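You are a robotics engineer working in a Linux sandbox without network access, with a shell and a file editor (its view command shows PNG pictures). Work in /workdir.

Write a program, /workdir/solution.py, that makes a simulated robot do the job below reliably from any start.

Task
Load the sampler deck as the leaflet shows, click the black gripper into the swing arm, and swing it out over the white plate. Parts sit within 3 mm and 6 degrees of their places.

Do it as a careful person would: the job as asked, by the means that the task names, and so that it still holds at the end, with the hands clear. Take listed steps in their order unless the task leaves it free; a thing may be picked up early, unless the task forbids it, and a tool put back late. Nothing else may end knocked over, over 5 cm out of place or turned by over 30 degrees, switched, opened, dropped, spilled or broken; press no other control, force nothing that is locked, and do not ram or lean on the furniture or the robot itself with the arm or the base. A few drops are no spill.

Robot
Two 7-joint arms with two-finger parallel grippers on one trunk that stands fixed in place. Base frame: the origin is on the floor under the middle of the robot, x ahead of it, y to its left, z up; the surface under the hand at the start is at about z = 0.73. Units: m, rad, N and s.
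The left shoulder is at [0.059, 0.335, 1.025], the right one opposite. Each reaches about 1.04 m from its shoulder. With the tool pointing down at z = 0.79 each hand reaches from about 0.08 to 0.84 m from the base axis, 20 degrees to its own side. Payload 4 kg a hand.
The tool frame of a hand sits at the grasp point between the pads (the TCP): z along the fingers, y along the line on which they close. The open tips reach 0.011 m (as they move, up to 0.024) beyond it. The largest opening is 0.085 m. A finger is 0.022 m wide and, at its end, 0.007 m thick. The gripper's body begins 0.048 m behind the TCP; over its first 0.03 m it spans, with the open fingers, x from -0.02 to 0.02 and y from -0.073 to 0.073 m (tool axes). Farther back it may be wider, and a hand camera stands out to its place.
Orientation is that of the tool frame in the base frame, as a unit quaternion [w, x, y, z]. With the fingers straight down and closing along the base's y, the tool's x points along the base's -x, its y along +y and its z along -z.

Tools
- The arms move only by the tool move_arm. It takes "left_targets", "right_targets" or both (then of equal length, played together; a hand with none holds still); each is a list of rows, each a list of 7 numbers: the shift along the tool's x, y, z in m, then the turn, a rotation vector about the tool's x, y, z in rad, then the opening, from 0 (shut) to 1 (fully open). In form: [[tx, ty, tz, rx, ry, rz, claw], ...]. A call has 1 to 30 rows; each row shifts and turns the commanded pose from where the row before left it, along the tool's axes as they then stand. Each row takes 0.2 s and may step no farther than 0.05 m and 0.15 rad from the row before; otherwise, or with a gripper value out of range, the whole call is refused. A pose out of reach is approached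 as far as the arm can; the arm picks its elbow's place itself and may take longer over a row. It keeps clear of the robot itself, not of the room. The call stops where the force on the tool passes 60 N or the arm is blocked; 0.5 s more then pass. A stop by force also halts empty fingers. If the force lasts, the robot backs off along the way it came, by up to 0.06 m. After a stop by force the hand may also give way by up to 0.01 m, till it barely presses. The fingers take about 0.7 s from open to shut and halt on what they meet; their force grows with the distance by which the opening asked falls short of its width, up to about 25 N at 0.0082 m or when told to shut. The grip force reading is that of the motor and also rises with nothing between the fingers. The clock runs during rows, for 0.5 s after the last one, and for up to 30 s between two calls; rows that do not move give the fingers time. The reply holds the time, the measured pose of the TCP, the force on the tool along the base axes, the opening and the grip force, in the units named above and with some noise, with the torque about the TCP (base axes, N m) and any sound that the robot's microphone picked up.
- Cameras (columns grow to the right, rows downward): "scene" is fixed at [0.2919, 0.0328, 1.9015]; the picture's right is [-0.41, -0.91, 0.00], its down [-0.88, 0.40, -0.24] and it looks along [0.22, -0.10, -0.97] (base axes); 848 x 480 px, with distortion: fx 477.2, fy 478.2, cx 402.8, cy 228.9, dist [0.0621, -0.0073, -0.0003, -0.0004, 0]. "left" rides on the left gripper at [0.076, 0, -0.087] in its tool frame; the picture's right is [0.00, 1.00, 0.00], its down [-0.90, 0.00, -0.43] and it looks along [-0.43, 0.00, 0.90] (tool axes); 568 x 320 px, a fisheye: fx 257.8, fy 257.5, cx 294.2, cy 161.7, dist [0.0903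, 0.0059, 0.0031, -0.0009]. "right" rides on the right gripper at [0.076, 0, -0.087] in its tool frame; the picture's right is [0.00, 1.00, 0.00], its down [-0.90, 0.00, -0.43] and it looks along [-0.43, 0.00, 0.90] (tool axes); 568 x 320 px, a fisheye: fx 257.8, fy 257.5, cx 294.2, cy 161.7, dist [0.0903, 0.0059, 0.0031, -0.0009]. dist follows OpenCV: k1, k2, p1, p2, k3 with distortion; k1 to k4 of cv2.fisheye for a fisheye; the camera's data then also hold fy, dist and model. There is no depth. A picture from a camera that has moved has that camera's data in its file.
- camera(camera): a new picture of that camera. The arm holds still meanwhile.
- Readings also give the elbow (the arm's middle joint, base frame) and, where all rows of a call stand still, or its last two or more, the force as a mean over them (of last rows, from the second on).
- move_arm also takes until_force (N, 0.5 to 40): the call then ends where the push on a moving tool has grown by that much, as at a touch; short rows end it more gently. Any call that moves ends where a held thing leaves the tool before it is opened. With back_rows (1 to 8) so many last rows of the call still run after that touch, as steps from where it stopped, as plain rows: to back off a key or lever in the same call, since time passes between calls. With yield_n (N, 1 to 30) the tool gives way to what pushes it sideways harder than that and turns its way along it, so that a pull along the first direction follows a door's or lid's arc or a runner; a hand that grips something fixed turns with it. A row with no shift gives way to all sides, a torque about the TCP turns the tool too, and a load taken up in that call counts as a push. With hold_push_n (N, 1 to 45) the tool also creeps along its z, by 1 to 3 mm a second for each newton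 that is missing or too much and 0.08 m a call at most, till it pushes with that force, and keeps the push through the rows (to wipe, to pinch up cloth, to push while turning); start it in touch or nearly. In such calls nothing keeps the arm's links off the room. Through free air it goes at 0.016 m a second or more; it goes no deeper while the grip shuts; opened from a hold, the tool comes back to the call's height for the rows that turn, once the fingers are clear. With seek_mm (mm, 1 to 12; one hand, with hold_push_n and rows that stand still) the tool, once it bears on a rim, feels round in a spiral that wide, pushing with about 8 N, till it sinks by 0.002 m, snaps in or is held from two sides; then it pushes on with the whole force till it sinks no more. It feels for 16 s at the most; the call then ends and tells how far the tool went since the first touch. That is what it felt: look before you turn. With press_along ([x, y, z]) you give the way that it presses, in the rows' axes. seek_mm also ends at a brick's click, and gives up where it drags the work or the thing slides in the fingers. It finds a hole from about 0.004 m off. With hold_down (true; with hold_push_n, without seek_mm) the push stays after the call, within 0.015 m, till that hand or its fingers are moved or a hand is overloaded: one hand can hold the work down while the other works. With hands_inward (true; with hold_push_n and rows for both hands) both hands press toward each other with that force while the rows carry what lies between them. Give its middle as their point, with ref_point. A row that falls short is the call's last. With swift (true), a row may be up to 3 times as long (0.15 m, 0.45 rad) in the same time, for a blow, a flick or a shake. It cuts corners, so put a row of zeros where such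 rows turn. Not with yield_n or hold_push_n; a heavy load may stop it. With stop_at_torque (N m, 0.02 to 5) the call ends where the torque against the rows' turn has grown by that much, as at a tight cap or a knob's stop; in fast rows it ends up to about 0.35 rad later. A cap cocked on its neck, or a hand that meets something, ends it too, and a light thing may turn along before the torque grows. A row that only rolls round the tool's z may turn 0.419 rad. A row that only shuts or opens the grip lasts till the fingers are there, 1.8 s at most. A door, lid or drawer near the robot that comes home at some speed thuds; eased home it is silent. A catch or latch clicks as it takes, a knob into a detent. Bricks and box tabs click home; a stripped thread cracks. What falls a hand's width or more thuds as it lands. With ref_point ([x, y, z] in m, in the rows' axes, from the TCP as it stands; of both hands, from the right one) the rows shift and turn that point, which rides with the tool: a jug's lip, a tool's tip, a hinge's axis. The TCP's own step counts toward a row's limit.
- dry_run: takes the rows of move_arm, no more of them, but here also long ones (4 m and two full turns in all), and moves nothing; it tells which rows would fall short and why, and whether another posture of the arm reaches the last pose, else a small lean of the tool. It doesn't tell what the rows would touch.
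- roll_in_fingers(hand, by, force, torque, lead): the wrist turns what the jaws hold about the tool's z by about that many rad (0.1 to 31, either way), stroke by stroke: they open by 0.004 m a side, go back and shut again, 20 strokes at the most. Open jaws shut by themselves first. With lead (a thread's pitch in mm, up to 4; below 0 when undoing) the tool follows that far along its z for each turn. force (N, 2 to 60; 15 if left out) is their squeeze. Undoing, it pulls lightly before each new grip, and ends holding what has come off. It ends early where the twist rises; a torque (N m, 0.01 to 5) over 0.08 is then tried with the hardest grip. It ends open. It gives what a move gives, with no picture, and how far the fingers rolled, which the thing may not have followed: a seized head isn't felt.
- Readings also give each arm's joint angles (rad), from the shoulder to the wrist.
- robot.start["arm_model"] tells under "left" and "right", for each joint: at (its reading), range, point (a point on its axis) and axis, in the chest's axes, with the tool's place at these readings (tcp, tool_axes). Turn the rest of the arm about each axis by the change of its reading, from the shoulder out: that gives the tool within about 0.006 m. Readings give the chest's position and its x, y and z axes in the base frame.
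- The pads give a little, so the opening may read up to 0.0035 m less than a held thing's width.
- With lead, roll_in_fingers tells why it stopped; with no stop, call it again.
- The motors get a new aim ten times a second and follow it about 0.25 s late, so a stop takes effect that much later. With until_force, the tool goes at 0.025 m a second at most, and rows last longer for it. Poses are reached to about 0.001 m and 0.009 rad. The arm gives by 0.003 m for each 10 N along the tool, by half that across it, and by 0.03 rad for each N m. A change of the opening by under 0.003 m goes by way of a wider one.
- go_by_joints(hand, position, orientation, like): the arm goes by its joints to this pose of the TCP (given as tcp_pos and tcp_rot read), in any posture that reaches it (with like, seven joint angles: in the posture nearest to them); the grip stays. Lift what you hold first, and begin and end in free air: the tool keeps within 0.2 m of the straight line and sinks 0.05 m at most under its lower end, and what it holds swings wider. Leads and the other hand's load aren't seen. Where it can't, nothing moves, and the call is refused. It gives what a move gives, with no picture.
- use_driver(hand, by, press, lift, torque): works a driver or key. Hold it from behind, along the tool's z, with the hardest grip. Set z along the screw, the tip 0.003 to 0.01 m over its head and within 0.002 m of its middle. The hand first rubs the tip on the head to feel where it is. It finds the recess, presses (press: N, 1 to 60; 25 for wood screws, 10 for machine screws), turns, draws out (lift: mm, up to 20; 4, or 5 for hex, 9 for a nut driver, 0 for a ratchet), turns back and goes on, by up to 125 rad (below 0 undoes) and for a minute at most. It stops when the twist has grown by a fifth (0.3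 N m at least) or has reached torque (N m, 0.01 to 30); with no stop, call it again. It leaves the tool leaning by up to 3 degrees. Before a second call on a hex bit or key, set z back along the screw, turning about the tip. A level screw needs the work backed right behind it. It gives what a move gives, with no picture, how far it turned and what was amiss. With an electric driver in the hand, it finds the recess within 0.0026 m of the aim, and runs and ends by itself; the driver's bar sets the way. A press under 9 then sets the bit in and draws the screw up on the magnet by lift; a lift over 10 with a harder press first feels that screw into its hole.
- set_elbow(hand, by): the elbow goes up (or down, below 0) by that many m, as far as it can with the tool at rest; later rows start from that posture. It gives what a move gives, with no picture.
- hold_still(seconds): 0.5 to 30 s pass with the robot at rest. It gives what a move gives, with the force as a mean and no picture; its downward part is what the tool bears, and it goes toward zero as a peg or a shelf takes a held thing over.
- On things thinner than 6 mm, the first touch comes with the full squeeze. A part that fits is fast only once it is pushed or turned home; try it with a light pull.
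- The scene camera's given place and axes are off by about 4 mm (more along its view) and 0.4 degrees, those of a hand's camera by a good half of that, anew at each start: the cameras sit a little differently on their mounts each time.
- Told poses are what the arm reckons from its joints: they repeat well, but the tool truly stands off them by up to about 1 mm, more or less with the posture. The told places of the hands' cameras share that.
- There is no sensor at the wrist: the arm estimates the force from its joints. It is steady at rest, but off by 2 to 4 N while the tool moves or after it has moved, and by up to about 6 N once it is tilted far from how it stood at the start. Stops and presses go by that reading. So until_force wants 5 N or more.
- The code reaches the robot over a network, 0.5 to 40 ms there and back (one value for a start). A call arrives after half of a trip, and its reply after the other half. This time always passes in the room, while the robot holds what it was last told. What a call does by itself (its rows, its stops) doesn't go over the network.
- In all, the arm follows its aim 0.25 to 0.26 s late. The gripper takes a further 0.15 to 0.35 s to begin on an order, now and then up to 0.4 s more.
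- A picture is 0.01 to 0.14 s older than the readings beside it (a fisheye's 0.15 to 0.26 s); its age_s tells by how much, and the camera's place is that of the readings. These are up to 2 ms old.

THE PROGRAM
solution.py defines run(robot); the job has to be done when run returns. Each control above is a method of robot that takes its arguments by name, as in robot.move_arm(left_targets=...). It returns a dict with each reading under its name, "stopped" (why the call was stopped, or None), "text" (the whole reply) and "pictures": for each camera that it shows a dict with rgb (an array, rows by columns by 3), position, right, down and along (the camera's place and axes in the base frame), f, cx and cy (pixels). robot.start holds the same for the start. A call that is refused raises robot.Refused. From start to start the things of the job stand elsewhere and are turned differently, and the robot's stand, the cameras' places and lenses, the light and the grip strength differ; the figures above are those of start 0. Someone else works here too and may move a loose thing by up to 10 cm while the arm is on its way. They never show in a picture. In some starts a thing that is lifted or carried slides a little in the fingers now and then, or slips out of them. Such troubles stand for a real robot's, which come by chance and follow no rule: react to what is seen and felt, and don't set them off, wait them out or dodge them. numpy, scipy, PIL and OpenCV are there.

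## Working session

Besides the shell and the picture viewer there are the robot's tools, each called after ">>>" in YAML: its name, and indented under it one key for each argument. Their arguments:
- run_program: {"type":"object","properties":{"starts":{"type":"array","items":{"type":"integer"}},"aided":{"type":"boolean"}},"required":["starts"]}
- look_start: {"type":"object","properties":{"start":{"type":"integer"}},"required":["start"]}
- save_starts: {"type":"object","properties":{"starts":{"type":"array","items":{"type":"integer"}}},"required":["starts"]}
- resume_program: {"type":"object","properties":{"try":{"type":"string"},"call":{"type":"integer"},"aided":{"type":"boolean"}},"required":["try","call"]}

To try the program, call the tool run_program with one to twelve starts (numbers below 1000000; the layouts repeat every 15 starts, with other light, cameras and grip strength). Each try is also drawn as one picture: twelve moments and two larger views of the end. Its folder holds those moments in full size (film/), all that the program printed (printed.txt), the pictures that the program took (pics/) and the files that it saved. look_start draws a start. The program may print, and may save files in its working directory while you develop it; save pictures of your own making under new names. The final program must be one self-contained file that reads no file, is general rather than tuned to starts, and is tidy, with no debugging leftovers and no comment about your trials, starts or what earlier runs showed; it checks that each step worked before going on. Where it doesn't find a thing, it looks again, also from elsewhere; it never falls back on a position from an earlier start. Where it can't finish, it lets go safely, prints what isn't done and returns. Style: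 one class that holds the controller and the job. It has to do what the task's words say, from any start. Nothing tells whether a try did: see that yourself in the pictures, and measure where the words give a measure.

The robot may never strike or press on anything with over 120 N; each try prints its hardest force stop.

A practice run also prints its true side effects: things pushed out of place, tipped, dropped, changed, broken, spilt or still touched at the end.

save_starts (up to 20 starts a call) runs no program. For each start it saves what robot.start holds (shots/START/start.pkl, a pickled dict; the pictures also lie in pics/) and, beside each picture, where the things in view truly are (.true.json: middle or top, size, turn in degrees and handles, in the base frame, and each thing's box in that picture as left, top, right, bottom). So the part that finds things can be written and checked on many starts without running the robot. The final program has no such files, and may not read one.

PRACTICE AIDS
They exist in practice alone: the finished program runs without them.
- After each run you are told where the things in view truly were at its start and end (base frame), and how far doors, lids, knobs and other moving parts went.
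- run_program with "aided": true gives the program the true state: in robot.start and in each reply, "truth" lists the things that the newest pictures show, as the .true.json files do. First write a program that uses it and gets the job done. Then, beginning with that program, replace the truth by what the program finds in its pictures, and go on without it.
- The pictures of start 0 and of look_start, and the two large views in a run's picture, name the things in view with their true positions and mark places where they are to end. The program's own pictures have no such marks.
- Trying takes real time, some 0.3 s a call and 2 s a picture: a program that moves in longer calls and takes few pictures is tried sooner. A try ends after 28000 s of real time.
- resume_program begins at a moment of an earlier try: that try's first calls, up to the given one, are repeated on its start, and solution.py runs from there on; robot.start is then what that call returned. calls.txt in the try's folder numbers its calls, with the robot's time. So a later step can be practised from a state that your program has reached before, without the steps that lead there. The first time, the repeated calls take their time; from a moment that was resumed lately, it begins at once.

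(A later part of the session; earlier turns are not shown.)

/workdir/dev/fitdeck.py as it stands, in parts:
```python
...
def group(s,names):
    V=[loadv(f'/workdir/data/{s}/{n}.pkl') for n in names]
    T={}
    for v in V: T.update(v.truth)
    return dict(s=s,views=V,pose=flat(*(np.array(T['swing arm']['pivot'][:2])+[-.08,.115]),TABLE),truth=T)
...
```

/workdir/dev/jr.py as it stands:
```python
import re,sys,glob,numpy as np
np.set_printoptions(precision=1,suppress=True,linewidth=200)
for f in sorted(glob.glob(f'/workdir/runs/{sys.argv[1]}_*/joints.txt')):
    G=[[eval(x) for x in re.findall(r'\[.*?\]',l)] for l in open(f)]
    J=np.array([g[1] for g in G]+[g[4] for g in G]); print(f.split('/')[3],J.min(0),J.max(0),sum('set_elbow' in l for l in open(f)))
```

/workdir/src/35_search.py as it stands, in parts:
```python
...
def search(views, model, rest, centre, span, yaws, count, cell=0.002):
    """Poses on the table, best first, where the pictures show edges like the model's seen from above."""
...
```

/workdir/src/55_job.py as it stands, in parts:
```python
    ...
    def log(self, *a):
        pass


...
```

```bash
cd /workdir && cp solution.py dev/sol_015.py && cut -c1-190 runs/015_start1/log.txt
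```

```text
[25 30s] note waste cup found 0.80
[25 30s] note blue trough found 0.65
[25 30s] note orange trough found 0.67
[25 30s] note tip rack found 0.76
[25 30s] note assay plate found 0.79
[25 30s] note black gripper found 0.68
[25 30s] note tube block found 0.74
[25 30s] note purple tube found 0.67
[25 30s] note green tube found 0.65
[25 30s] note yellow tube found 0.71
[25 30s] note red tube found 0.72
[25 30s] note dye vial found 0.66
[25 30s] note plate cover found 0.41
[25 30s] ===== waste cup right w 0.044 turn 0 lean 20 cost 1.0 [60.0, 60.0]
[28 54s] take  v17 [0.1, -0.5, 0.0] [0.0, 0.0, 0.0] agr 0.86 m 0.85 n48 TRUE-est [1, 0, 0] tilt 0
[31 60s] grip F[-0.9, 2.6, 1.0] op0.0432 g20.9
[32 60s] held  v18 [0.3, 0.8, -0.0] [-0.0, -0.1, -0.0] agr 0.70 m 0.69 n62 TRUE-est [0, 0, 0] tilt 0
[35 65s] held  v19 [-0.2, -0.4, 0.0] [-0.0, 0.0, -0.0] agr 0.84 m 0.83 n63 TRUE-est [0, 0, 0] tilt 0
[35 65s] align [-0.6, 0.1, 0.1, 0.3, -4.4, -1.0] reg [0.4, 0.2, 0.2] [-0.0, -0.2, -0.0]
[37 68s] seat [-0.1, 0.3, 0.3, -0.3, 4.4, 1.0] F[-0.7, 2.7, 3.7] op0.0432 g20.5
[40 72s] inspect waste cup v20 [-0.5, -0.1, 0.8] [0.0, -0.2, 0.0] agr 0.93 m 0.92 n48 TRUE-est [0, 0, -1] tilt 0
[40 72s] ===== dye vial left w 0.028 turn 0 lean 10 cost 1.0 [44.0, 44.0]
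[43 85s] take  v21 [0.4, 0.2, 0.0] [0.0, 0.0, 0.0] agr 0.62 m 0.59 n46 TRUE-est [-1, -1, 0] tilt 0
[46 91s] grip F[0.4, -2.3, 1.1] op0.0281 g21.3
[47 91s] held  v22 [-0.3, 0.3, -0.4] [0.0, 0.0, 0.0] agr 0.80 m 0.57 n19 TRUE-est [1, 0, 1] tilt 0
[51 100s] held  v23 [-0.3, 0.5, -0.2] [0.0, 0.0, 0.0] agr 0.86 m 0.57 n18 TRUE-est [1, 0, 1] tilt 1
[51 100s] align [-1.1, -0.0, -0.7, 2.0, 2.4, -3.3] reg [0.3, 1.3, -0.2] [0.1, -0.0, 0.0]
[53 104s] seat [0.6, 0.1, 0.9, -2.0, -1.2, -4.9] F[0.9, -1.0, 3.9] op0.0281 g21.2
[56 108s] inspect dye vial v24 [0.8, 0.5, 1.0] [0.4, 0.0, 0.0] agr 0.71 m 0.68 n46 TRUE-est [-1, -1, -1] tilt 0
[56 108s] ===== tube block left w 0.034 turn 0 lean 10 cost 3.7 [43.0, 50.0]
[58 112s] take  v25 [-0.1, -0.1, 0.0] [0.0, 0.0, -0.2] agr 0.94 m 0.94 n142 TRUE-est [0, 0, 0] tilt 0
[61 118s] grip F[-0.6, -2.3, 4.5] op0.034 g21.0
[62 118s] held  v26 [-0.0, 0.9, -0.2] [0.0, -0.0, -0.1] agr 0.84 m 0.84 n118 TRUE-est [1, 0, 0] tilt 0
[65 122s] held  v27 [0.5, -0.1, 0.2] [-0.0, -0.0, 0.0] agr 0.80 m 0.80 n116 TRUE-est [1, -1, 0] tilt 1
[65 122s] align [-2.0, -0.5, -0.1, -3.1, 10.0, -4.2] reg [0.9, 1.3, 0.3] [-0.0, 0.2, -0.1]
[67 125s] seat [0.3, 0.2, 0.5, -4.9, -2.0, -6.5] F[0.3, -0.8, 0.5] op0.034 g21.3
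[70 129s] inspect tube bloc v28 [0.1, -0.2, 0.7] [-0.1, 0.4, -0.2] agr 0.93 m 0.93 n142 TRUE-est [0, 0, -1] tilt 0
[70 129s] ===== blue trough left w 0.028 turn 0 lean 0 cost 2.1 [44.0, 37.0]
[72 133s] take  v29 [-0.0, -0.1, 0.0] [0.0, 0.0, -0.2] agr 0.65 m 0.61 n157 TRUE-est [1, 0, 0] tilt 0
[75 140s] grip F[0.4, -2.4, 1.5] op0.0281 g21.1
[76 140s] held  v30 [0.1, 1.1, 0.5] [0.0, -0.1, -0.1] agr 0.56 m 0.53 n112 TRUE-est [0, -1, 1] tilt 0
[79 146s] held  v31 [-0.5, -0.4, -0.1] [-0.0, -0.1, 0.1] agr 0.65 m 0.62 n112 TRUE-est [0, 0, 0] tilt 0
[79 146s] align [-0.4, -0.1, 0.2, 5.3, 1.4, 2.4] reg [0.8, 0.9, 0.1] [-0.0, 0.1, 0.0]
[81 149s] seat [0.4, 0.0, 0.1, 2.7, 0.6, 3.6] F[0.5, -1.4, 4.3] op0.0281 g21.0
[84 153s] inspect blue trou v32 [-1.7, 0.2, -1.7] [-0.2, 1.8, -0.1] agr 0.77 m 0.73 n157 TRUE-est [1, 0, 1] tilt 0
[84 153s] ===== orange trough left w 0.028 turn 0 lean 0 cost 2.1 [44.0, 37.0]
[86 157s] take  v33 [-0.1, 0.1, 0.0] [0.0, 0.0, -0.2] agr 0.61 m 0.58 n157 TRUE-est [1, 0, 0] tilt 0
[89 163s] grip F[-0.1, -0.4, 1.6] op0.0281 g21.5
[90 163s] held  v34 [-0.2, 0.5, 0.7] [0.0, -0.1, 0.0] agr 0.60 m 0.57 n112 TRUE-est [0, -1, 0] tilt 0
[93 169s] held  v35 [-0.4, 0.1, 0.1] [0.0, 0.1, 0.1] agr 0.61 m 0.58 n109 TRUE-est [1, -1, 0] tilt 0
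[93 169s] align [0.3, 0.9, 0.4, 8.9, -4.2, -1.9] reg [0.8, 0.6, 0.2] [-0.0, 0.2, 0.0]
[95 172s] seat [-0.1, -0.3, 0.1, 1.1, -1.8, -6.1] F[3.9, -1.9, 1.7] op0.0281 g21.0
[98 176s] inspect orange tr v36 [-2.1, -0.6, -1.9] [-0.0, 1.6, -0.1] agr 0.78 m 0.74 n157 TRUE-est [2, 0, 1] tilt 0
[98 176s] ===== tip rack left w 0.05 turn 0 lean 0 cost 1.6 [66.0, 66.0]
[100 180s] take  v37 [-0.0, -0.0, 0.0] [0.0, 0.0, -0.1] agr 0.86 m 0.86 n420 TRUE-est [1, -1, 0] tilt 0
[103 186s] grip F[-0.6, -1.7, 0.6] op0.0502 g20.6
[104 186s] held  v38 [-0.0, 1.1, 0.5] [-0.2, 0.2, -0.2] agr 0.58 m 0.58 n374 TRUE-est [1, -1, 0] tilt 0
[107 191s] held  v39 [-0.3, -0.2, 0.0] [0.0, -0.4, 0.1] agr 0.54 m 0.54 n373 TRUE-est [1, -1, 0] tilt 0
[107 191s] align [-0.7, -1.0, -0.8, 2.6, 10.9, -1.8] reg [0.9, 1.3, 0.3] [-0.0, 0.0, -0.0]
[109 194s] seat [0.4, 0.1, -0.1, 3.4, -4.9, -4.2] F[1.2, 1.0, 5.3] op0.0502 g20.7
[112 199s] inspect tip rack v40 [0.0, 0.4, 0.2] [0.2, 0.2, 0.2] agr 0.85 m 0.85 n420 TRUE-est [0, -1, 0] tilt 0
[112 199s] ===== purple tube left w 0.018 turn 0 lean 10 cost 1.2 [34.0, 34.0]
[114 204s] take  v41 [0.4, -0.1, 0.0] [0.0, 0.0, 0.0] agr 0.66 m 0.65 n68 TRUE-est [1, 0, 0] tilt 0
[117 210s] grip F[0.0, -1.5, 0.7] op0.0182 g21.4
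[118 210s] held  v42 [-0.0, 0.1, 0.0] [0.1, -0.0, 0.0] agr 0.45 m 0.44 n50 TRUE-est [0, 0, 0] tilt 1
[121 215s] held  v43 [-0.2, 0.1, -0.0] [0.0, -0.0, 0.0] agr 0.51 m 0.51 n50 TRUE-est [0, -1, 0] tilt 2
[121 215s] align [-0.3, -2.1, -1.1, 7.8, 5.9, -2.1] reg [0.0, 1.4, 0.5] [-0.1, -0.1, -0.0]
[123 220s] seat [0.8, 0.2, -0.7, 1.1, 2.4, 3.0] F[1.2, -1.9, 1.6] op0.0175 g20.5
[126 225s] inspect purple tu v44 [0.3, 0.7, -0.0] [-0.1, -0.0, 0.0] agr 0.83 m 0.82 n44 TRUE-est [-1, -1, -1] tilt 0
[126 225s] ===== green tube right w 0.018 turn 0 lean 10 cost 1.7 [34.0, 34.0]
[129 234s] take  v45 [0.3, -0.1, 0.0] [0.0, 0.0, 0.0] agr 0.69 m 0.69 n70 TRUE-est [0, -1, 0] tilt 0
[132 240s] grip F[0.5, 1.9, 0.7] op0.0175 g21.0
[133 240s] held  v46 [1.6, 0.5, 0.2] [0.0, -0.0, 0.0] agr 0.46 m 0.45 n43 TRUE-est [-1, 1, 1] tilt 0
[136 245s] held  v47 [-0.1, 0.2, 0.1] [0.0, -0.1, 0.0] agr 0.73 m 0.72 n44 TRUE-est [-1, 1, 1] tilt 0
[136 245s] align [-0.8, -0.5, -0.5, 2.7, 2.6, 1.1] reg [0.4, -0.0, 0.8] [0.0, -0.1, -0.0]
[138 250s] seat [0.7, 0.6, 0.9, -2.7, -4.6, -1.1] F[-0.1, 0.3, 6.6] op0.0175 g20.6
[141 254s] inspect green tub v48 [0.1, 0.1, -0.6] [-0.2, 0.1, -0.0] agr 0.86 m 0.85 n46 TRUE-est [-1, -1, -1] tilt 0
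[141 254s] ===== yellow tube left w 0.018 turn 0 lean -20 cost 2.9 [34.0, 34.0]
[144 266s] take  v49 [0.3, 0.2, 0.0] [0.0, 0.0, 0.0] agr 0.66 m 0.65 n78 TRUE-est [0, 0, 0] tilt 0
[147 272s] grip F[1.4, -4.9, 0.1] op0.0175 g20.6
[148 272s] held  v50 [0.0, -0.2, -0.3] [0.0, 0.1, -0.0] agr 0.54 m 0.53 n52 TRUE-est [-1, 0, 0] tilt 0
[152 286s] held  v51 [-0.3, 0.3, -0.2] [-0.0, 0.0, 0.0] agr 0.52 m 0.52 n51 TRUE-est [-2, 0, 2] tilt 2
[152 286s] align [-0.2, -0.6, -0.7, -5.0, 3.0, 2.8] reg [-0.3, 0.4, 0.1] [0.1, 0.0, 0.0]
[155 290s] seat [-0.3, -0.5, 25.4, -5.2, 1.3, 5.5] F[-0.5, -0.9, 1.0] op0.0175 g20.7
[157 292s] held  v52 [-0.1, 0.0, -0.2] [-0.0, 0.1, 0.0] agr 0.67 m 0.66 n50 TRUE-est [-1, -1, 1] tilt 2
[160 294s] held  v53 [0.1, -0.0, 0.1] [0.0, -0.0, -0.0] agr 0.48 m 0.48 n49 TRUE-est [-2, 0, 1] tilt 2
[160 294s] align [-0.1, -0.4, 0.5, -4.9, 6.0, 0.2] reg [-0.4, 0.3, -0.0] [0.1, 0.0, 0.0]
[163 298s] seat [-0.7, 0.1, 25.3, -3.2, 2.2, -3.7] F[0.6, -3.6, 1.6] op0.0175 g21.1
[165 300s] held  v54 [-0.1, 0.2, -0.1] [-0.1, 0.0, 0.0] agr 0.70 m 0.69 n50 TRUE-est [-1, 0, 2] tilt 2
[168 302s] held  v55 [-0.2, -0.2, 0.0] [0.0, 0.0, -0.0] agr 0.54 m 0.53 n50 TRUE-est [-1, 0, 1] tilt 1
[168 302s] align [0.4, 0.1, 0.5, -4.5, 4.4, -8.8] reg [-0.2, 0.3, 0.1] [0.1, 0.0, 0.0]
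[171 308s] seat [-0.3, 0.8, 0.2, -3.7, -0.5, -4.7] F[-3.3, -3.2, 4.1] op0.0175 g20.8
[174 312s] inspect yellow tu v56 [-0.9, 0.4, -0.4] [0.1, -0.3, 0.0] agr 0.87 m 0.86 n52 TRUE-est [2, -1, -1] tilt 0
[174 312s] ===== red tube left w 0.018 turn 0 lean 10 cost 1.4 [34.0, 34.0]
[177 323s] take  v57 [0.7, -0.5, 0.0] [0.0, 0.0, 0.0] agr 0.73 m 0.73 n68 TRUE-est [0, 1, 0] tilt 0
[180 329s] grip F[-0.4, -3.0, 2.2] op0.0175 g20.9
[181 329s] held  v58 [0.9, 0.6, 0.1] [-0.1, -0.0, -0.0] agr 0.65 m 0.64 n47 TRUE-est [1, 0, -1] tilt 0
[184 335s] held  v59 [-0.3, 0.2, -0.1] [-0.1, -0.1, -0.0] agr 0.68 m 0.67 n45 TRUE-est [1, 0, 0] tilt 1
[184 335s] align [1.9, -2.2, -0.6, -1.1, 2.8, 4.5] reg [0.8, 0.9, 0.4] [-0.1, 0.2, 0.0]
[186 340s] seat [-0.3, -0.3, -0.9, -8.9, -0.8, 2.6] F[-0.4, -1.7, 0.4] op0.0175 g20.5
[189 344s] inspect red tube v60 [-0.1, 0.2, 0.0] [0.5, 0.1, -0.0] agr 0.84 m 0.83 n43 TRUE-est [0, 0, -2] tilt 0
[189 344s] ===== assay plate right w 0.054 turn 0 lean 0 cost 3.1 [70.0, 70.0]
[192 352s] take  v61 [0.6, -1.5, 0.0] [0.0, 0.0, -0.0] agr 0.91 m 0.91 n364 TRUE-est [-1, 0, 0] tilt 0
[195 358s] grip F[-1.2, 2.0, 2.0] op0.0541 g20.5
[196 358s] held  v62 [-1.3, 0.3, -0.2] [-0.0, -0.0, -0.2] agr 0.62 m 0.62 n338 TRUE-est [0, 1, 0] tilt 0
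[197 359s] note assay plate SETBACK it slipped out of the fingers
[205 374s] astray assay plate m 0.83 [667.0, -289.8, 730.0] up 1.00 TRUE-est [0, 0, 0] tilt 0
[205 374s] ===== assay plate right w 0.054 turn 0 lean 0 cost 2.7 [70.0, 70.0]
[207 378s] take  v66 [0.2, -0.3, 0.0] [0.0, 0.0, -0.0] agr 0.91 m 0.91 n364 TRUE-est [0, 0, 0] tilt 0
[210 384s] grip F[-0.7, 0.9, 0.9] op0.0541 g21.0
[211 384s] held  v67 [-1.1, 0.3, 1.0] [-0.0, 0.1, -0.3] agr 0.66 m 0.66 n341 TRUE-est [0, 0, 1] tilt 0
[215 394s] held  v68 [0.3, -0.2, 0.4] [0.0, -0.0, 0.1] agr 0.58 m 0.58 n341 TRUE-est [1, -2, 0] tilt 0
[215 394s] align [1.1, 1.2, 0.5, 2.4, 6.9, -0.6] reg [-0.1, -1.2, 0.7] [-0.1, 0.1, 0.0]
[217 397s] seat [0.1, -0.4, 0.5, -0.4, -2.9, 2.6] F[-1.2, 3.4, 6.8] op0.0541 g21.1
[220 402s] inspect assay pla v69 [-0.2, -0.1, 0.3] [-0.0, -0.0, -0.2] agr 0.91 m 0.91 n364 TRUE-est [0, 0, -1] tilt 0
[220 402s] ===== plate cover right w 0.032 turn 90 lean 0 cost 3.5 [48.0, 48.0]
[224 413s] take  v70 [-0.4, -0.1, 0.0] [0.0, 0.0, 0.6] agr 0.43 m 0.43 n146 TRUE-est [0, 0, 0] tilt 0
[227 419s] grip F[-1.1, 2.1, 2.7] op0.032 g21.3
[228 419s] held  v71 [0.2, 0.5, 0.1] [-0.1, 0.0, 0.2] agr 0.25 m 0.25 n123 TRUE-est [0, 1, 0] tilt 0
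[231 426s] held  v72 [0.1, -0.3, -0.3] [0.0, 0.0, 0.1] agr 0.37 m 0.37 n121 TRUE-est [-1, 0, 0] tilt 0
[231 426s] align [1.9, 0.3, -1.8, 0.4, 6.8, -10.2] reg [-0.4, -0.8, 0.8] [0.1, 0.1, -0.0]
[234 430s] seat [1.0, 0.1, 5.9, -0.4, -5.4, -2.5] F[0.9, 3.2, 0.6] op0.032 g21.5
[236 432s] held  v73 [-0.0, -0.1, -0.1] [0.0, 0.0, 0.0] agr 0.42 m 0.42 n121 TRUE-est [0, -1, 0] tilt 2
[239 434s] held  v74 [0.1, -0.2, 0.0] [0.0, 0.0, -0.0] agr 0.42 m 0.42 n122 TRUE-est [0, 0, 0] tilt 2
[239 434s] align [1.3, 0.7, -0.1, -1.0, -3.4, -7.5] reg [-0.5, -0.6, 0.9] [0.2, 0.0, 0.0]
[241 437s] seat [-0.1, -0.1, 1.3, 1.0, 3.4, 1.8] F[1.3, 3.6, 4.0] op0.032 g20.6
[244 442s] inspect plate cov v75 [1.0, 0.2, 2.0] [-0.8, 0.1, -0.3] agr 0.55 m 0.55 n146 TRUE-est [0, -1, -2] tilt 0
[250 450s] inspect waste cup v78 [-0.7, 0.2, 0.4] [0.5, -0.1, -0.0] agr 0.82 m 0.81 n156 TRUE-est [0, -1, -1] tilt 0
[250 450s] inspect dye vial v78 [0.1, -0.0, 0.3] [0.2, 0.2, -0.0] agr 0.68 m 0.67 n138 TRUE-est [0, -1, 0] tilt 0
[250 450s] inspect tube bloc v78 [0.2, -0.6, -0.5] [-1.2, 0.2, -0.1] agr 0.72 m 0.72 n307 TRUE-est [0, 0, 0] tilt 0
[250 450s] inspect blue trou v78 [0.2, 0.1, 0.1] [-0.4, -0.1, -0.0] agr 0.59 m 0.58 n546 TRUE-est [0, 0, -1] tilt 0
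[250 450s] inspect orange tr v78 [-0.6, -0.6, 0.2] [-0.6, 0.1, 0.2] agr 0.65 m 0.64 n546 TRUE-est [1, 0, -1] tilt 0
[250 450s] inspect tip rack v78 [0.1, 0.6, 0.3] [0.5, 0.1, 0.3] agr 0.72 m 0.72 n1185 TRUE-est [0, -1, -1] tilt 0
[250 450s] inspect purple tu v78 [-0.0, 0.4, -1.9] [-0.2, -0.2, 0.0] agr 0.79 m 0.78 n142 TRUE-est [1, -1, 0] tilt 0
[250 450s] inspect green tub v78 [-0.0, 0.6, -1.7] [0.0, -0.1, -0.0] agr 0.80 m 0.80 n138 TRUE-est [0, -1, 0] tilt 0
[250 450s] inspect yellow tu v78 [-0.3, 0.8, -1.6] [0.5, 0.1, -0.0] agr 0.69 m 0.69 n141 TRUE-est [1, -1, 0] tilt 0
[250 450s] inspect red tube v78 [-0.3, 0.2, -1.3] [0.3, -0.1, -0.0] agr 0.84 m 0.84 n141 TRUE-est [0, 0, 0] tilt 0
[250 450s] inspect assay pla v78 [0.1, -0.1, -0.0] [0.3, -0.0, -0.3] agr 0.81 m 0.81 n1111 TRUE-est [0, 0, 0] tilt 0
[250 450s] inspect plate cov v78 [0.8, -0.2, -0.9] [0.5, -0.5, -0.2] agr 0.51 m 0.51 n415 TRUE-est [0, 0, 1] tilt 0
[250 450s] ===== black gripper right w 0.034 turn 0 lean 0 cost 0.7 [50.0, 50.0]
[252 455s] take  v79 [0.2, 0.3, 0.0] [0.0, 0.0, 0.1] agr 0.76 m 0.76 n173 TRUE-est [0, 0, 0] tilt 0
[255 461s] grip F[2.3, 2.8, 2.7] op0.034 g20.4
[256 461s] held  v80 [0.7, 0.4, 0.1] [-0.1, -0.0, -0.0] agr 0.62 m 0.62 n135 TRUE-est [0, 0, 0] tilt 0
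[259 469s] held  v81 [0.4, -0.0, 0.3] [-0.0, -0.0, -0.0] agr 0.69 m 0.69 n134 TRUE-est [2, -1, -1] tilt 0
[259 469s] align [0.1, 1.4, -0.6, -1.4, -0.8, 1.9] reg [0.0, -0.0, 0.5] [-0.2, 0.1, -0.1]
[262 475s] seat [-0.2, 0.5, 0.9, -2.8, 0.8, 3.7] F[0.0, 3.9, 5.8] op0.034 g20.7
[263 477s] grip F[-3.1, 3.9, 13.0] op0.034 g20.7
[264 478s] grip F[-3.0, 4.1, 16.5] op0.034 g20.7
[265 478s]     HEARD snap
[265 478s]     move_arm ['heard: snap']
[265 480s] grip F[-4.3, 3.0, 16.5] op0.034 g20.5
[268 486s] inspect black gri v82 [-0.2, 0.2, 1.1] [0.2, 0.0, 0.1] agr 0.83 m 0.83 n173 TRUE-est [0, -1, 0] tilt 0
[268 486s] note swing 0.9761121279456607 right
[274 501s] grip F[-0.3, 0.5, 1.7] op0.0228 g20.9
[275 501s]     HEARD click
[275 501s]     move_arm ['heard: click']
[275 505s] grip F[-2.8, -1.7, -0.5] op0.0231 g21.1
[283 519s] inspect waste cup v86 [-0.7, 0.2, 0.5] [0.6, -0.1, -0.0] agr 0.82 m 0.81 n158 TRUE-est [0, -1, -1] tilt 0
[283 519s] inspect dye vial v86 [0.3, 0.2, 0.2] [0.3, 0.0, -0.0] agr 0.66 m 0.66 n138 TRUE-est [0, -1, 0] tilt 0
[283 519s] inspect tube bloc v86 [0.4, -0.7, -0.7] [-1.3, 0.1, -0.1] agr 0.75 m 0.75 n289 TRUE-est [0, 0, 0] tilt 0
[283 519s] inspect blue trou v86 [0.3, 0.3, -0.1] [-0.3, -0.1, 0.1] agr 0.60 m 0.59 n546 TRUE-est [0, 0, 0] tilt 0
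[283 519s] inspect orange tr v86 [-0.4, -0.6, 0.0] [-0.5, -0.1, 0.2] agr 0.66 m 0.65 n546 TRUE-est [0, 0, -1] tilt 0
[283 519s] inspect tip rack v86 [0.2, 0.7, 0.2] [0.7, 0.1, 0.3] agr 0.72 m 0.72 n1188 TRUE-est [0, -1, 0] tilt 0
[283 519s] inspect purple tu v86 [-0.5, 0.5, -1.9] [-0.2, 0.0, -0.0] agr 0.80 m 0.79 n141 TRUE-est [1, -1, 0] tilt 0
[283 519s] inspect green tub v86 [-0.2, 0.7, -1.6] [0.1, -0.0, 0.0] agr 0.78 m 0.77 n136 TRUE-est [0, -1, 0] tilt 0
[283 519s] inspect yellow tu v86 [-0.4, 0.8, -1.5] [0.4, 0.1, 0.0] agr 0.70 m 0.70 n141 TRUE-est [0, -1, 0] tilt 0
[283 519s] inspect red tube v86 [-0.6, 0.1, -1.5] [0.3, -0.1, -0.0] agr 0.85 m 0.84 n142 TRUE-est [0, 0, 0] tilt 0
[283 519s] inspect assay pla v86 [0.2, -0.1, -0.1] [0.0, -0.1, -0.4] agr 0.68 m 0.68 n678 TRUE-est [0, 0, 0] tilt 0
[283 519s] inspect plate cov v86 [0.8, -0.4, -1.2] [0.9, -0.0, -0.0] agr 0.62 m 0.62 n246 TRUE-est [0, 0, 1] tilt 0
[283 519s] inspect black gri v86 [-0.3, -0.8, 1.3] [-0.4, 0.1, 0.2] agr 0.68 m 0.68 n479 TRUE-est [0, 0, 0] tilt 0
[283 519s] note swing left -0.04750303558483074
```

```bash
cd /workdir && ls runs/015_start4 | grep -v '^v[0-9]' ; cat > dev/dg.py <<'EOF'
"""digest of run logs: dg.py RUNPREFIX..."""
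import sys,glob,re
for pre in sys.argv[1:]:
  for d in sorted(glob.glob(f'/workdir/runs/{pre}*')):
    try: L=open(d+'/log.txt').read().split('\n')
    except OSError: continue
    print('##',d.split('/')[-1]); cur=''; nh=0; out=[]; shown=None
    def show(l):
        global shown
        if shown!=cur: print('  ',cur[:110]); shown=cur
        print('     ',l[:170])
    for l in L:
        if '=====' in l: cur=l; nh=0; 
        m=re.search(r'cost ([\d.]+)',l)
        if m and float(m.group(1))>5: show('COSTLY')
        if any(w in l for w in('SETBACK','STOP','astray','Traceback','Error','reach','File "')): show(l); continue
        if 'HEARD' in l and not ('snap' in l or 'click' in l): show(l); continue
        m=re.search(r'found ([\d.]+)',l)
        if m and float(m.group(1))<0.4: show(l); continue
        m=re.search(r'seat \[[-\d.]+, [-\d.]+, ([-\d.]+)',l)
        if m and abs(float(m.group(1)))>2.5: show(l); continue
        m=re.search(r'\] (take|held|inspect).*? v\d+ \[([-\d., ]+)\] \[([-\d., ]+)\] agr [\d.]+ m ([\d.]+)',l)
        if m:
            t=[abs(float(x)) for x in m.group(2).split(',')]; r=[abs(float(x)) for x in m.group(3).split(',')]
            tr=re.search(r'TRUE-est \[([-\d, ]+)\] tilt (\d+)',l)
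            bad=tr and (max(abs(int(x)) for x in tr.group(1).split(','))>2 or int(tr.group(2))>3)
            if max(t)>2.6 or max(r)>2.5 or float(m.group(4))<(0.33 if m.group(1)!='held' else 0.27) or bad: show(l)
        if 'swing left' in l: print('  ',l[:60])
EOF
python dev/dg.py 015; python dev/jr.py 015
```

```text
calls.txt
film
film.png
joints.txt
log.txt
pics
printed.txt
solution.py
## 015_start1
   [141 254s] ===== yellow tube left w 0.018 turn 0 lean -20 cost 2.9 [34.0, 34.0]
      [155 290s] seat [-0.3, -0.5, 25.4, -5.2, 1.3, 5.5] F[-0.5, -0.9, 1.0] op0.0175 g20.7
      [163 298s] seat [-0.7, 0.1, 25.3, -3.2, 2.2, -3.7] F[0.6, -3.6, 1.6] op0.0175 g21.1
   [189 344s] ===== assay plate right w 0.054 turn 0 lean 0 cost 3.1 [70.0, 70.0]
      [197 359s] note assay plate SETBACK it slipped out of the fingers
      [205 374s] astray assay plate m 0.83 [667.0, -289.8, 730.0] up 1.00 TRUE-est [0, 0, 0] tilt 0
   [220 402s] ===== plate cover right w 0.032 turn 90 lean 0 cost 3.5 [48.0, 48.0]
      [228 419s] held  v71 [0.2, 0.5, 0.1] [-0.1, 0.0, 0.2] agr 0.25 m 0.25 n123 TRUE-est [0, 1, 0] tilt 0
      [234 430s] seat [1.0, 0.1, 5.9, -0.4, -5.4, -2.5] F[0.9, 3.2, 0.6] op0.032 g21.5
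   [283 519s] note swing left -0.04750303558483074
## 015_start4
   [83 156s] ===== orange trough left w 0.028 turn 0 lean 0 cost 2.3 [44.0, 37.0]
      [88 164s] note orange trough SETBACK the fingers met something
      [96 177s] astray orange trough m 0.60 [448.7, 197.6, 730.0] up 1.00 TRUE-est [0, -1, 0] tilt 0
   [245 457s] note swing left -0.4188622766776255
015_start1 [-0.9  0.3 -0.8  0.7 -0.7  0.4 -2.2] [1.1 1.2 0.8 2.1 1.  1.5 2.5] 2
015_start4 [-0.7  0.3 -0.6  0.4 -0.7  0.5 -2. ] [1.1 1.2 0.8 2.1 0.5 1.7 2.1] 0
```

>>> run_program:
  starts: [5,6,7,8]
  aided: true

```text
start 5: the program ran to its end; ended at 448 s after 237 calls; force stops 0; side effects: none; picture: runs/016_start5/film.png
truly, at the start (base frame, m): tip rack middle [0.329, 0.205, 0.757], turned -30.0 degrees; tube block middle [0.557, 0.385, 0.745], turned 80.0 degrees; blue trough middle [0.646, 0.537, 0.751], turned -68.0 degrees; orange trough middle [0.669, 0.384, 0.751], turned -32.0 degrees; assay plate middle [0.85, -0.167, 0.739], turned 113.0 degrees; plate cover middle [0.55, -0.149, 0.741], turned -70.0 degrees; dye vial middle [0.799, -0.274, 0.761], turned 116.0 degrees; waste cup middle [0.674, -0.073, 0.757], turned -152.0 degrees; red cryo tube middle [0.796, 0.442, 0.762], turned 164.0 degrees; yellow cryo tube middle [0.714, 0.247, 0.762], turned -15.0 degrees; green cryo tube middle [0.722, 0.081, 0.762], turned 169.0 degrees; purple cryo tube middle [0.791, 0.574, 0.762], turned -152.0 degrees; plate gripper middle [0.346, 0.085, 0.782], turned 137.0 degrees; swing arm middle [0.655, 0.0, 0.849], turned to 0.0 degrees (shut 0.0, open 90.0); cryo tube stand middle [0.74, 0.425, 0.742], turned -90.0 degrees; deck leaflet middle [0.858, 0.115, 0.863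], turned -94.0 degrees
truly, at the end (base frame, m): tip rack middle [0.545, 0.275, 0.769], turned 90.0 degrees; tube block middle [0.545, 0.206, 0.757], turned 90.0 degrees; blue trough middle [0.545, 0.15, 0.763], turned -90.0 degrees; orange trough middle [0.545, 0.098, 0.763], turned 90.0 degrees; assay plate middle [0.545, 0.025, 0.751], turned 90.0 degrees; plate cover middle [0.545, 0.025, 0.763], turned 90.0 degrees; dye vial middle [0.647, 0.18, 0.773], turned -169.0 degrees; waste cup middle [0.647, 0.264, 0.77], turned 149.0 degrees; red cryo tube middle [0.505, 0.207, 0.778], turned 149.0 degrees; yellow cryo tube middle [0.531, 0.206, 0.778], turned 14.0 degrees; green cryo tube middle [0.557, 0.206, 0.778], turned 169.0 degrees; purple cryo tube middle [0.586, 0.206, 0.778], turned 73.0 degrees; plate gripper middle [0.56, 0.025, 0.832], turned 0.0 degrees; rotor disc middle [0.525, -0.66, 0.739], turned -90.0 degrees; blue fitting middle [0.361, 0.718, 0.736], turned 0.0 degrees; green fitting middle [0.398, 0.73, 0.736], turned 0.0 degrees
truly, parts that move: swing arm turns from 0 (shut) to 90 (open) degrees: 0 at the start, 0 to 90 on the way, 90 at the end
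The deck is loaded and the gripper is swung out over the plate.

start 6: the program ran to its end; ended at 453 s after 256 calls; force stops 0; side effects: none; picture: runs/016_start6/film.png
truly, at the start (base frame, m): tip rack middle [0.403, 0.0, 0.757], turned 79.0 degrees; tube block middle [0.41, 0.23, 0.745], turned 6.0 degrees; blue trough middle [0.434, 0.093, 0.751], turned 121.0 degrees; orange trough middle [0.633, 0.258, 0.751], turned -83.0 degrees; assay plate middle [0.652, -0.386, 0.739], turned -109.0 degrees; plate cover middle [0.652, -0.237, 0.741], turned -85.0 degrees; dye vial middle [0.653, -0.309, 0.761], turned 12.0 degrees; waste cup middle [0.804, -0.403, 0.757], turned 176.0 degrees; red cryo tube middle [0.721, 0.342, 0.762], turned -141.0 degrees; yellow cryo tube middle [0.532, 0.276, 0.762], turned -15.0 degrees; green cryo tube middle [0.867, 0.154, 0.762], turned 20.0 degrees; purple cryo tube middle [0.666, 0.175, 0.762], turned 116.0 degrees; plate gripper middle [0.403, -0.19, 0.782], turned 55.0 degrees; swing arm middle [0.705, -0.15, 0.849], turned to 0.0 degrees (shut 0.0, open 90.0); roller middle [0.545, -0.451, 0.742], turned -90.0 degrees
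truly, at the end (base frame, m): tip rack middle [0.595, 0.125, 0.769], turned 90.0 degrees; tube block middle [0.595, 0.056, 0.757], turned 90.0 degrees; blue trough middle [0.595, 0.0, 0.763], turned -90.0 degrees; orange trough middle [0.595, -0.052, 0.763], turned -90.0 degrees; assay plate middle [0.595, -0.125, 0.751], turned -90.0 degrees; plate cover middle [0.594, -0.124, 0.763], turned -90.0 degrees; dye vial middle [0.697, 0.03, 0.773], turned 133.0 degrees; waste cup middle [0.697, 0.115, 0.77], turned -123.0 degrees; red cryo tube middle [0.554, 0.056, 0.778], turned -126.0 degrees; yellow cryo tube middle [0.581, 0.056, 0.778], turned 76.0 degrees; green cryo tube middle [0.607, 0.056, 0.778], turned 35.0 degrees; purple cryo tube middle [0.635, 0.056, 0.778], turned 147.0 degrees; plate gripper middle [0.61, -0.125, 0.832], turned 0.0 degrees; blue fitting middle [0.411, 0.568, 0.736], turned 0.0 degrees; green fitting middle [0.448, 0.58, 0.736], turned 0.0 degrees; yellow fitting middle [0.374, 0.58, 0.736], turned 0.0 degrees
truly, parts that move: swing arm turns from 0 (shut) to 90 (open) degrees: 0 at the start, 0 to 90 on the way, 90 at the end
The deck is loaded and the gripper is swung out over the plate.

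start 7: the program ran to its end; ended at 652 s after 380 calls; force stops 0; side effects: none; picture: runs/016_start7/film.png
truly, at the start (base frame, m): tip rack middle [0.455, 0.331, 0.757], turned -176.0 degrees; tube block middle [0.432, 0.156, 0.745], turned -11.0 degrees; blue trough middle [0.606, 0.302, 0.751], turned -99.0 degrees; orange trough middle [0.621, 0.399, 0.751], turned 117.0 degrees; assay plate middle [0.35, -0.29, 0.739], turned -45.0 degrees; plate cover middle [0.631, -0.243, 0.741], turned -85.0 degrees; dye vial middle [0.682, -0.407, 0.761], turned -31.0 degrees; waste cup middle [0.603, -0.401, 0.757], turned 96.0 degrees; red cryo tube middle [0.714, 0.127, 0.762], turned -174.0 degrees; yellow cryo tube middle [0.65, 0.214, 0.762], turned -110.0 degrees; green cryo tube middle [0.504, 0.215, 0.762], turned -125.0 degrees; purple cryo tube middle [0.605, 0.225, 0.762], turned 42.0 degrees; plate gripper middle [0.775, -0.324, 0.782], turned -151.0 degrees; swing arm middle [0.655, -0.15, 0.849], turned to 0.0 degrees (shut 0.0, open 90.0); cryo tube stand middle [0.74, 0.275, 0.742], turned -90.0 degrees; roller middle [0.495, -0.451, 0.742], turned -90.0 degrees
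truly, at the end (base frame, m): tip rack middle [0.545, 0.125, 0.769], turned -90.0 degrees; tube block middle [0.545, 0.056, 0.757], turned 90.0 degrees; blue trough middle [0.545, 0.0, 0.763], turned -90.0 degrees; orange trough middle [0.545, -0.052, 0.763], turned 90.0 degrees; assay plate middle [0.545, -0.124, 0.751], turned 90.0 degrees; plate cover middle [0.545, -0.124, 0.763], turned -90.0 degrees; dye vial middle [0.648, 0.03, 0.773], turned 134.0 degrees; waste cup middle [0.647, 0.115, 0.77], turned -175.0 degrees; red cryo tube middle [0.503, 0.056, 0.778], turned -174.0 degrees; yellow cryo tube middle [0.531, 0.056, 0.778], turned -103.0 degrees; green cryo tube middle [0.558, 0.056, 0.778], turned -36.0 degrees; purple cryo tube middle [0.585, 0.057, 0.778], turned -4.0 degrees; plate gripper middle [0.56, -0.125, 0.832], turned 0.0 degrees; green fitting middle [0.398, 0.58, 0.736], turned 0.0 degrees; blue fitting middle [0.361, 0.568, 0.736], turned 0.0 degrees; roller middle [0.495, -0.535, 0.742], turned -90.0 degrees
truly, parts that move: swing arm turns from 0 (shut) to 90 (open) degrees: 0 at the start, 0 to 90 on the way, 90 at the end
The deck is loaded and the gripper is swung out over the plate.

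start 8: the program ran to its end; ended at 423 s after 233 calls; force stops 0; side effects: none; picture: runs/016_start8/film.png
truly, at the start (base frame, m): tip rack middle [0.723, 0.379, 0.757], turned -101.0 degrees; tube block middle [0.459, 0.171, 0.745], turned -7.0 degrees; blue trough middle [0.392, 0.007, 0.751], turned -113.0 degrees; orange trough middle [0.533, 0.298, 0.751], turned 147.0 degrees; assay plate middle [0.548, -0.398, 0.739], turned -119.0 degrees; plate cover middle [0.619, -0.292, 0.741], turned -79.0 degrees; dye vial middle [0.699, -0.377, 0.761], turned 149.0 degrees; waste cup middle [0.871, -0.341, 0.757], turned 152.0 degrees; red cryo tube middle [0.318, 0.218, 0.762], turned -137.0 degrees; yellow cryo tube middle [0.714, -0.081, 0.762], turned -178.0 degrees; green cryo tube middle [0.882, 0.231, 0.762], turned 98.0 degrees; purple cryo tube middle [0.651, 0.152, 0.762], turned 7.0 degrees; plate gripper middle [0.391, -0.169, 0.782], turned 36.0 degrees; swing arm middle [0.655, -0.2, 0.849], turned to 0.0 degrees (shut 0.0, open 90.0); deck leaflet middle [0.844, -0.068, 0.863], turned -90.0 degrees; roller middle [0.495, -0.501, 0.742], turned -90.0 degrees
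truly, at the end (base frame, m): tip rack middle [0.545, 0.075, 0.769], turned -90.0 degrees; tube block middle [0.545, 0.006, 0.757], turned 90.0 degrees; blue trough middle [0.545, -0.05, 0.763], turned -90.0 degrees; orange trough middle [0.545, -0.102, 0.763], turned -90.0 degrees; assay plate middle [0.545, -0.175, 0.751], turned -90.0 degrees; plate cover middle [0.546, -0.174, 0.763], turned -90.0 degrees; dye vial middle [0.646, -0.02, 0.773], turned -61.0 degrees; waste cup middle [0.647, 0.066, 0.77], turned -163.0 degrees; red cryo tube middle [0.504, 0.005, 0.778], turned -91.0 degrees; yellow cryo tube middle [0.531, 0.006, 0.778], turned 167.0 degrees; green cryo tube middle [0.558, 0.006, 0.778], turned 98.0 degrees; purple cryo tube middle [0.585, 0.007, 0.778], turned 9.0 degrees; plate gripper middle [0.56, -0.175, 0.832], turned 0.0 degrees; green fitting middle [0.398, 0.53, 0.736], turned 0.0 degrees; roller middle [0.495, -0.543, 0.742], turned -90.0 degrees; roller middle [0.495, -0.585, 0.742], turned -90.0 degrees
truly, parts that move: swing arm turns from 0 (shut) to 90 (open) degrees: 0 at the start, 0 to 90 on the way, 90 at the end
The deck is loaded and the gripper is swung out over the plate.
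```

```bash
cd /workdir; python dev/dg.py 016; python dev/jr.py 016
```

```text
## 016_start5
   [83 152s] ===== orange trough left w 0.028 turn 0 lean 0 cost 2.3 [44.0, 37.0]
      [92 170s] held  v35 [-0.9, 0.1, 5.2] [0.0, -0.1, 0.1] agr 0.67 m 0.64 n112 TRUE-est [0, 0, 1] tilt 0
   [167 307s] ===== assay plate right w 0.054 turn 0 lean 20 cost 3.3 [70.0, 70.0]
      [177 328s] held  v59 [-1.4, -0.2, 6.6] [-0.0, -2.5, -0.0] agr 0.48 m 0.48 n323 TRUE-est [0, 0, 1] tilt 2
   [206 378s] ===== black gripper right w 0.034 turn 0 lean -10 cost 0.8 [50.0, 50.0]
      [236 444s] inspect assay pla v76 [-0.2, -0.9, -0.3] [-3.1, 0.3, -0.5] agr 0.25 m 0.25 n698 TRUE-est [0, 0, 0] tilt 0
   [236 444s] note swing left -0.2541092646836975
## 016_start6
   [182 331s] ===== plate cover right w 0.032 turn 90 lean 10 cost 3.6 [48.0, 48.0]
      [194 352s] seat [0.4, -0.1, 8.2, -1.3, 0.2, 2.0] F[-0.1, -0.5, 1.3] op0.032 g35.0
      [202 360s] seat [0.9, 0.3, 8.5, -1.6, -0.5, 0.2] F[-0.2, -1.1, 2.0] op0.032 g34.1
      [210 369s] seat [0.4, 0.2, 7.3, 0.1, -0.5, 0.7] F[1.6, -1.6, 1.3] op0.032 g34.7
   [255 449s] note swing left -0.14087939315333226
## 016_start7
   [55 108s] ===== tube block left w 0.034 turn 0 lean 10 cost 2.3 [50.0, 50.0]
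      [65 129s] held  v27 [0.1, -0.0, 3.1] [0.0, 0.8, -0.0] agr 0.66 m 0.66 n116 TRUE-est [0, -1, 1] tilt 0
   [70 138s] ===== blue trough left w 0.028 turn 0 lean 0 cost 2.2 [44.0, 37.0]
      [84 159s] inspect blue trou v32 [-2.0, -0.0, -2.9] [0.0, 0.8, -0.3] agr 0.71 m 0.67 n157 TRUE-est [2, 0, 2] tilt 0
      [91 174s] astray blue trough m 0.64 [544.9, -0.2, 742.4] up 1.00 TRUE-est [0, 0, -1] tilt 0
   [106 200s] ===== tip rack left w 0.05 turn 0 lean 0 cost 1.6 [66.0, 59.0]
      [115 216s] held  v42 [0.6, 0.3, 3.9] [0.0, -0.7, 0.0] agr 0.54 m 0.54 n373 TRUE-est [-1, -1, -1] tilt 0
   [149 276s] ===== yellow tube left w 0.018 turn 0 lean 0 cost 1.3 [34.0, 34.0]
      [158 291s] held  v54 [-0.1, 0.3, -0.9] [-0.2, 3.3, 0.0] agr 0.54 m 0.49 n47 TRUE-est [-3, -1, 0] tilt 0
      [160 292s] held  v55 [0.1, -0.3, 0.1] [0.0, -0.0, 0.0] agr 0.52 m 0.49 n46 TRUE-est [-3, -1, 1] tilt 3
      [163 297s] seat [0.3, -0.6, 25.8, 0.9, -5.4, 0.9] F[-2.0, 2.3, -0.8] op0.0177 g40.4
      [165 299s] held  v56 [-0.1, 0.1, -0.1] [-0.0, -0.0, 0.0] agr 0.44 m 0.40 n45 TRUE-est [-3, -1, 1] tilt 4
      [168 302s] held  v57 [0.9, -0.2, -0.1] [0.1, -5.5, -0.0] agr 0.58 m 0.51 n46 TRUE-est [0, -1, 1] tilt 3
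      [175 314s] inspect yellow tu v59 [0.9, 0.0, 1.2] [0.3, 0.3, -0.0] agr 0.62 m 0.09 n50 TRUE-est [-1, 0, -3] tilt 0
      [181 323s] astray yellow tube m 0.29 [531.2, 56.0, 745.6] up 1.00 TRUE-est [0, 0, 0] tilt 0
      [200 341s] astray yellow tube m 0.35 [788.0, -125.5, 742.0] up 1.00 TRUE-est [-256, 181, 4] tilt 0
   [200 341s] ===== yellow tube right w 0.018 turn 0 lean 30 cost 4.4 [34.0, 34.0]
      [203 354s] take  v75 [0.8, 0.2, 0.0] [0.0, 0.0, 0.0] agr 0.37 m 0.34 n38 TRUE-est [-257, 181, 4] tilt 0
      [206 360s] note yellow tube SETBACK the grip has the wrong width
      [214 374s] astray yellow tube m 0.25 [789.5, -11.6, 730.0] up 1.00 TRUE-est [-258, 68, 16] tilt 0
      [233 392s] astray yellow tube m 0.44 [790.9, -126.0, 742.0] up 1.00 TRUE-est [-259, 182, 4] tilt 0
   [233 392s] ===== yellow tube right w 0.018 turn 0 lean 30 cost 4.9 [34.0, 34.0]
      [237 406s] take  v91 [2.4, 0.0, 0.0] [0.0, 0.0, 0.0] agr 0.53 m 0.44 n37 TRUE-est [-261, 182, 4] tilt 0
      [240 412s] note yellow tube SETBACK the grip has the wrong width
      [248 426s] astray yellow tube m 0.26 [791.8, -13.1, 730.0] up 1.00 TRUE-est [-260, 69, 16] tilt 0
      [267 444s] astray yellow tube m 0.29 [532.5, 57.7, 730.0] up 1.00 TRUE-est [-1, -2, 16] tilt 0
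      [287 468s] astray yellow tube m 0.44 [533.0, 55.3, 744.9] up 1.00 TRUE-est [-1, 1, 1] tilt 0
   [303 500s] ===== assay plate left w 0.054 turn 0 lean -10 cost 2.4 [70.0, 70.0]
      [313 521s] held  v125 [-0.1, -0.2, 6.1] [0.0, 0.8, 0.1] agr 0.73 m 0.73 n342 TRUE-est [0, -1, 1] tilt 1
   [318 529s] ===== plate cover right w 0.059 turn 0 lean 10 cost 4.0 [75.0, 75.0]
      [321 538s] take  v127 [-0.2, 1.1, 0.0] [0.0, 0.0, 0.1] agr 0.00 m 0.00 n115 TRUE-est [-52, 10, 0] tilt 0
      [321 538s] note plate cover SETBACK it is not where it was
      [329 552s] astray plate cover m 0.73 [578.7, -233.3, 730.0] up 1.00 TRUE-est [0, 0, 0] tilt 0
   [329 552s] ===== plate cover right w 0.032 turn 90 lean 10 cost 3.6 [48.0, 48.0]
      [351 589s] inspect yellow tu v137 [0.1, 0.2, -1.4] [0.4, 0.4, -0.0] agr 0.60 m 0.28 n134 TRUE-est [-1, 0, 0] tilt 0
   [351 589s] ===== black gripper right w 0.034 turn 0 lean 20 cost 1.0 [50.0, 50.0]
      [363 612s] seat [-0.8, 0.1, 5.7, -1.9, 3.7, 1.6] F[1.0, -3.2, -4.5] op0.034 g40.9
      [379 648s] inspect yellow tu v145 [0.3, -0.2, -1.0] [0.1, 0.3, 0.0] agr 0.58 m 0.25 n134 TRUE-est [-1, 0, 0] tilt 0
   [379 648s] note swing left -0.31015163845329285
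## 016_start8
   [141 253s] ===== yellow tube right w 0.018 turn 0 lean 10 cost 1.4 [34.0, 34.0]
      [157 286s] inspect yellow tu v52 [0.3, 0.1, 1.8] [0.4, 0.2, 0.0] agr 0.73 m 0.72 n45 TRUE-est [-1, -1, -3] tilt 0
   [232 420s] note swing left -0.3306487883619488
016_start5 [-1.3  0.3 -1.   0.7 -0.8  0.3 -2. ] [1.3 1.3 1.  2.3 0.6 1.4 2. ] 0
016_start6 [-0.7  0.2 -0.7  0.5 -0.6  0.2 -2.1] [1.1 1.2 0.8 2.3 0.4 1.7 2. ] 0
016_start7 [-1.3  0.3 -1.   0.4 -1.1  0.3 -2.1] [1.2 1.2 1.3 2.  1.  1.6 2.1] 4
016_start8 [-0.6  0.3 -0.7  0.8 -0.6  0.3 -2. ] [1.4 1.2 1.  2.1 0.4 1.4 2.2] 2
```

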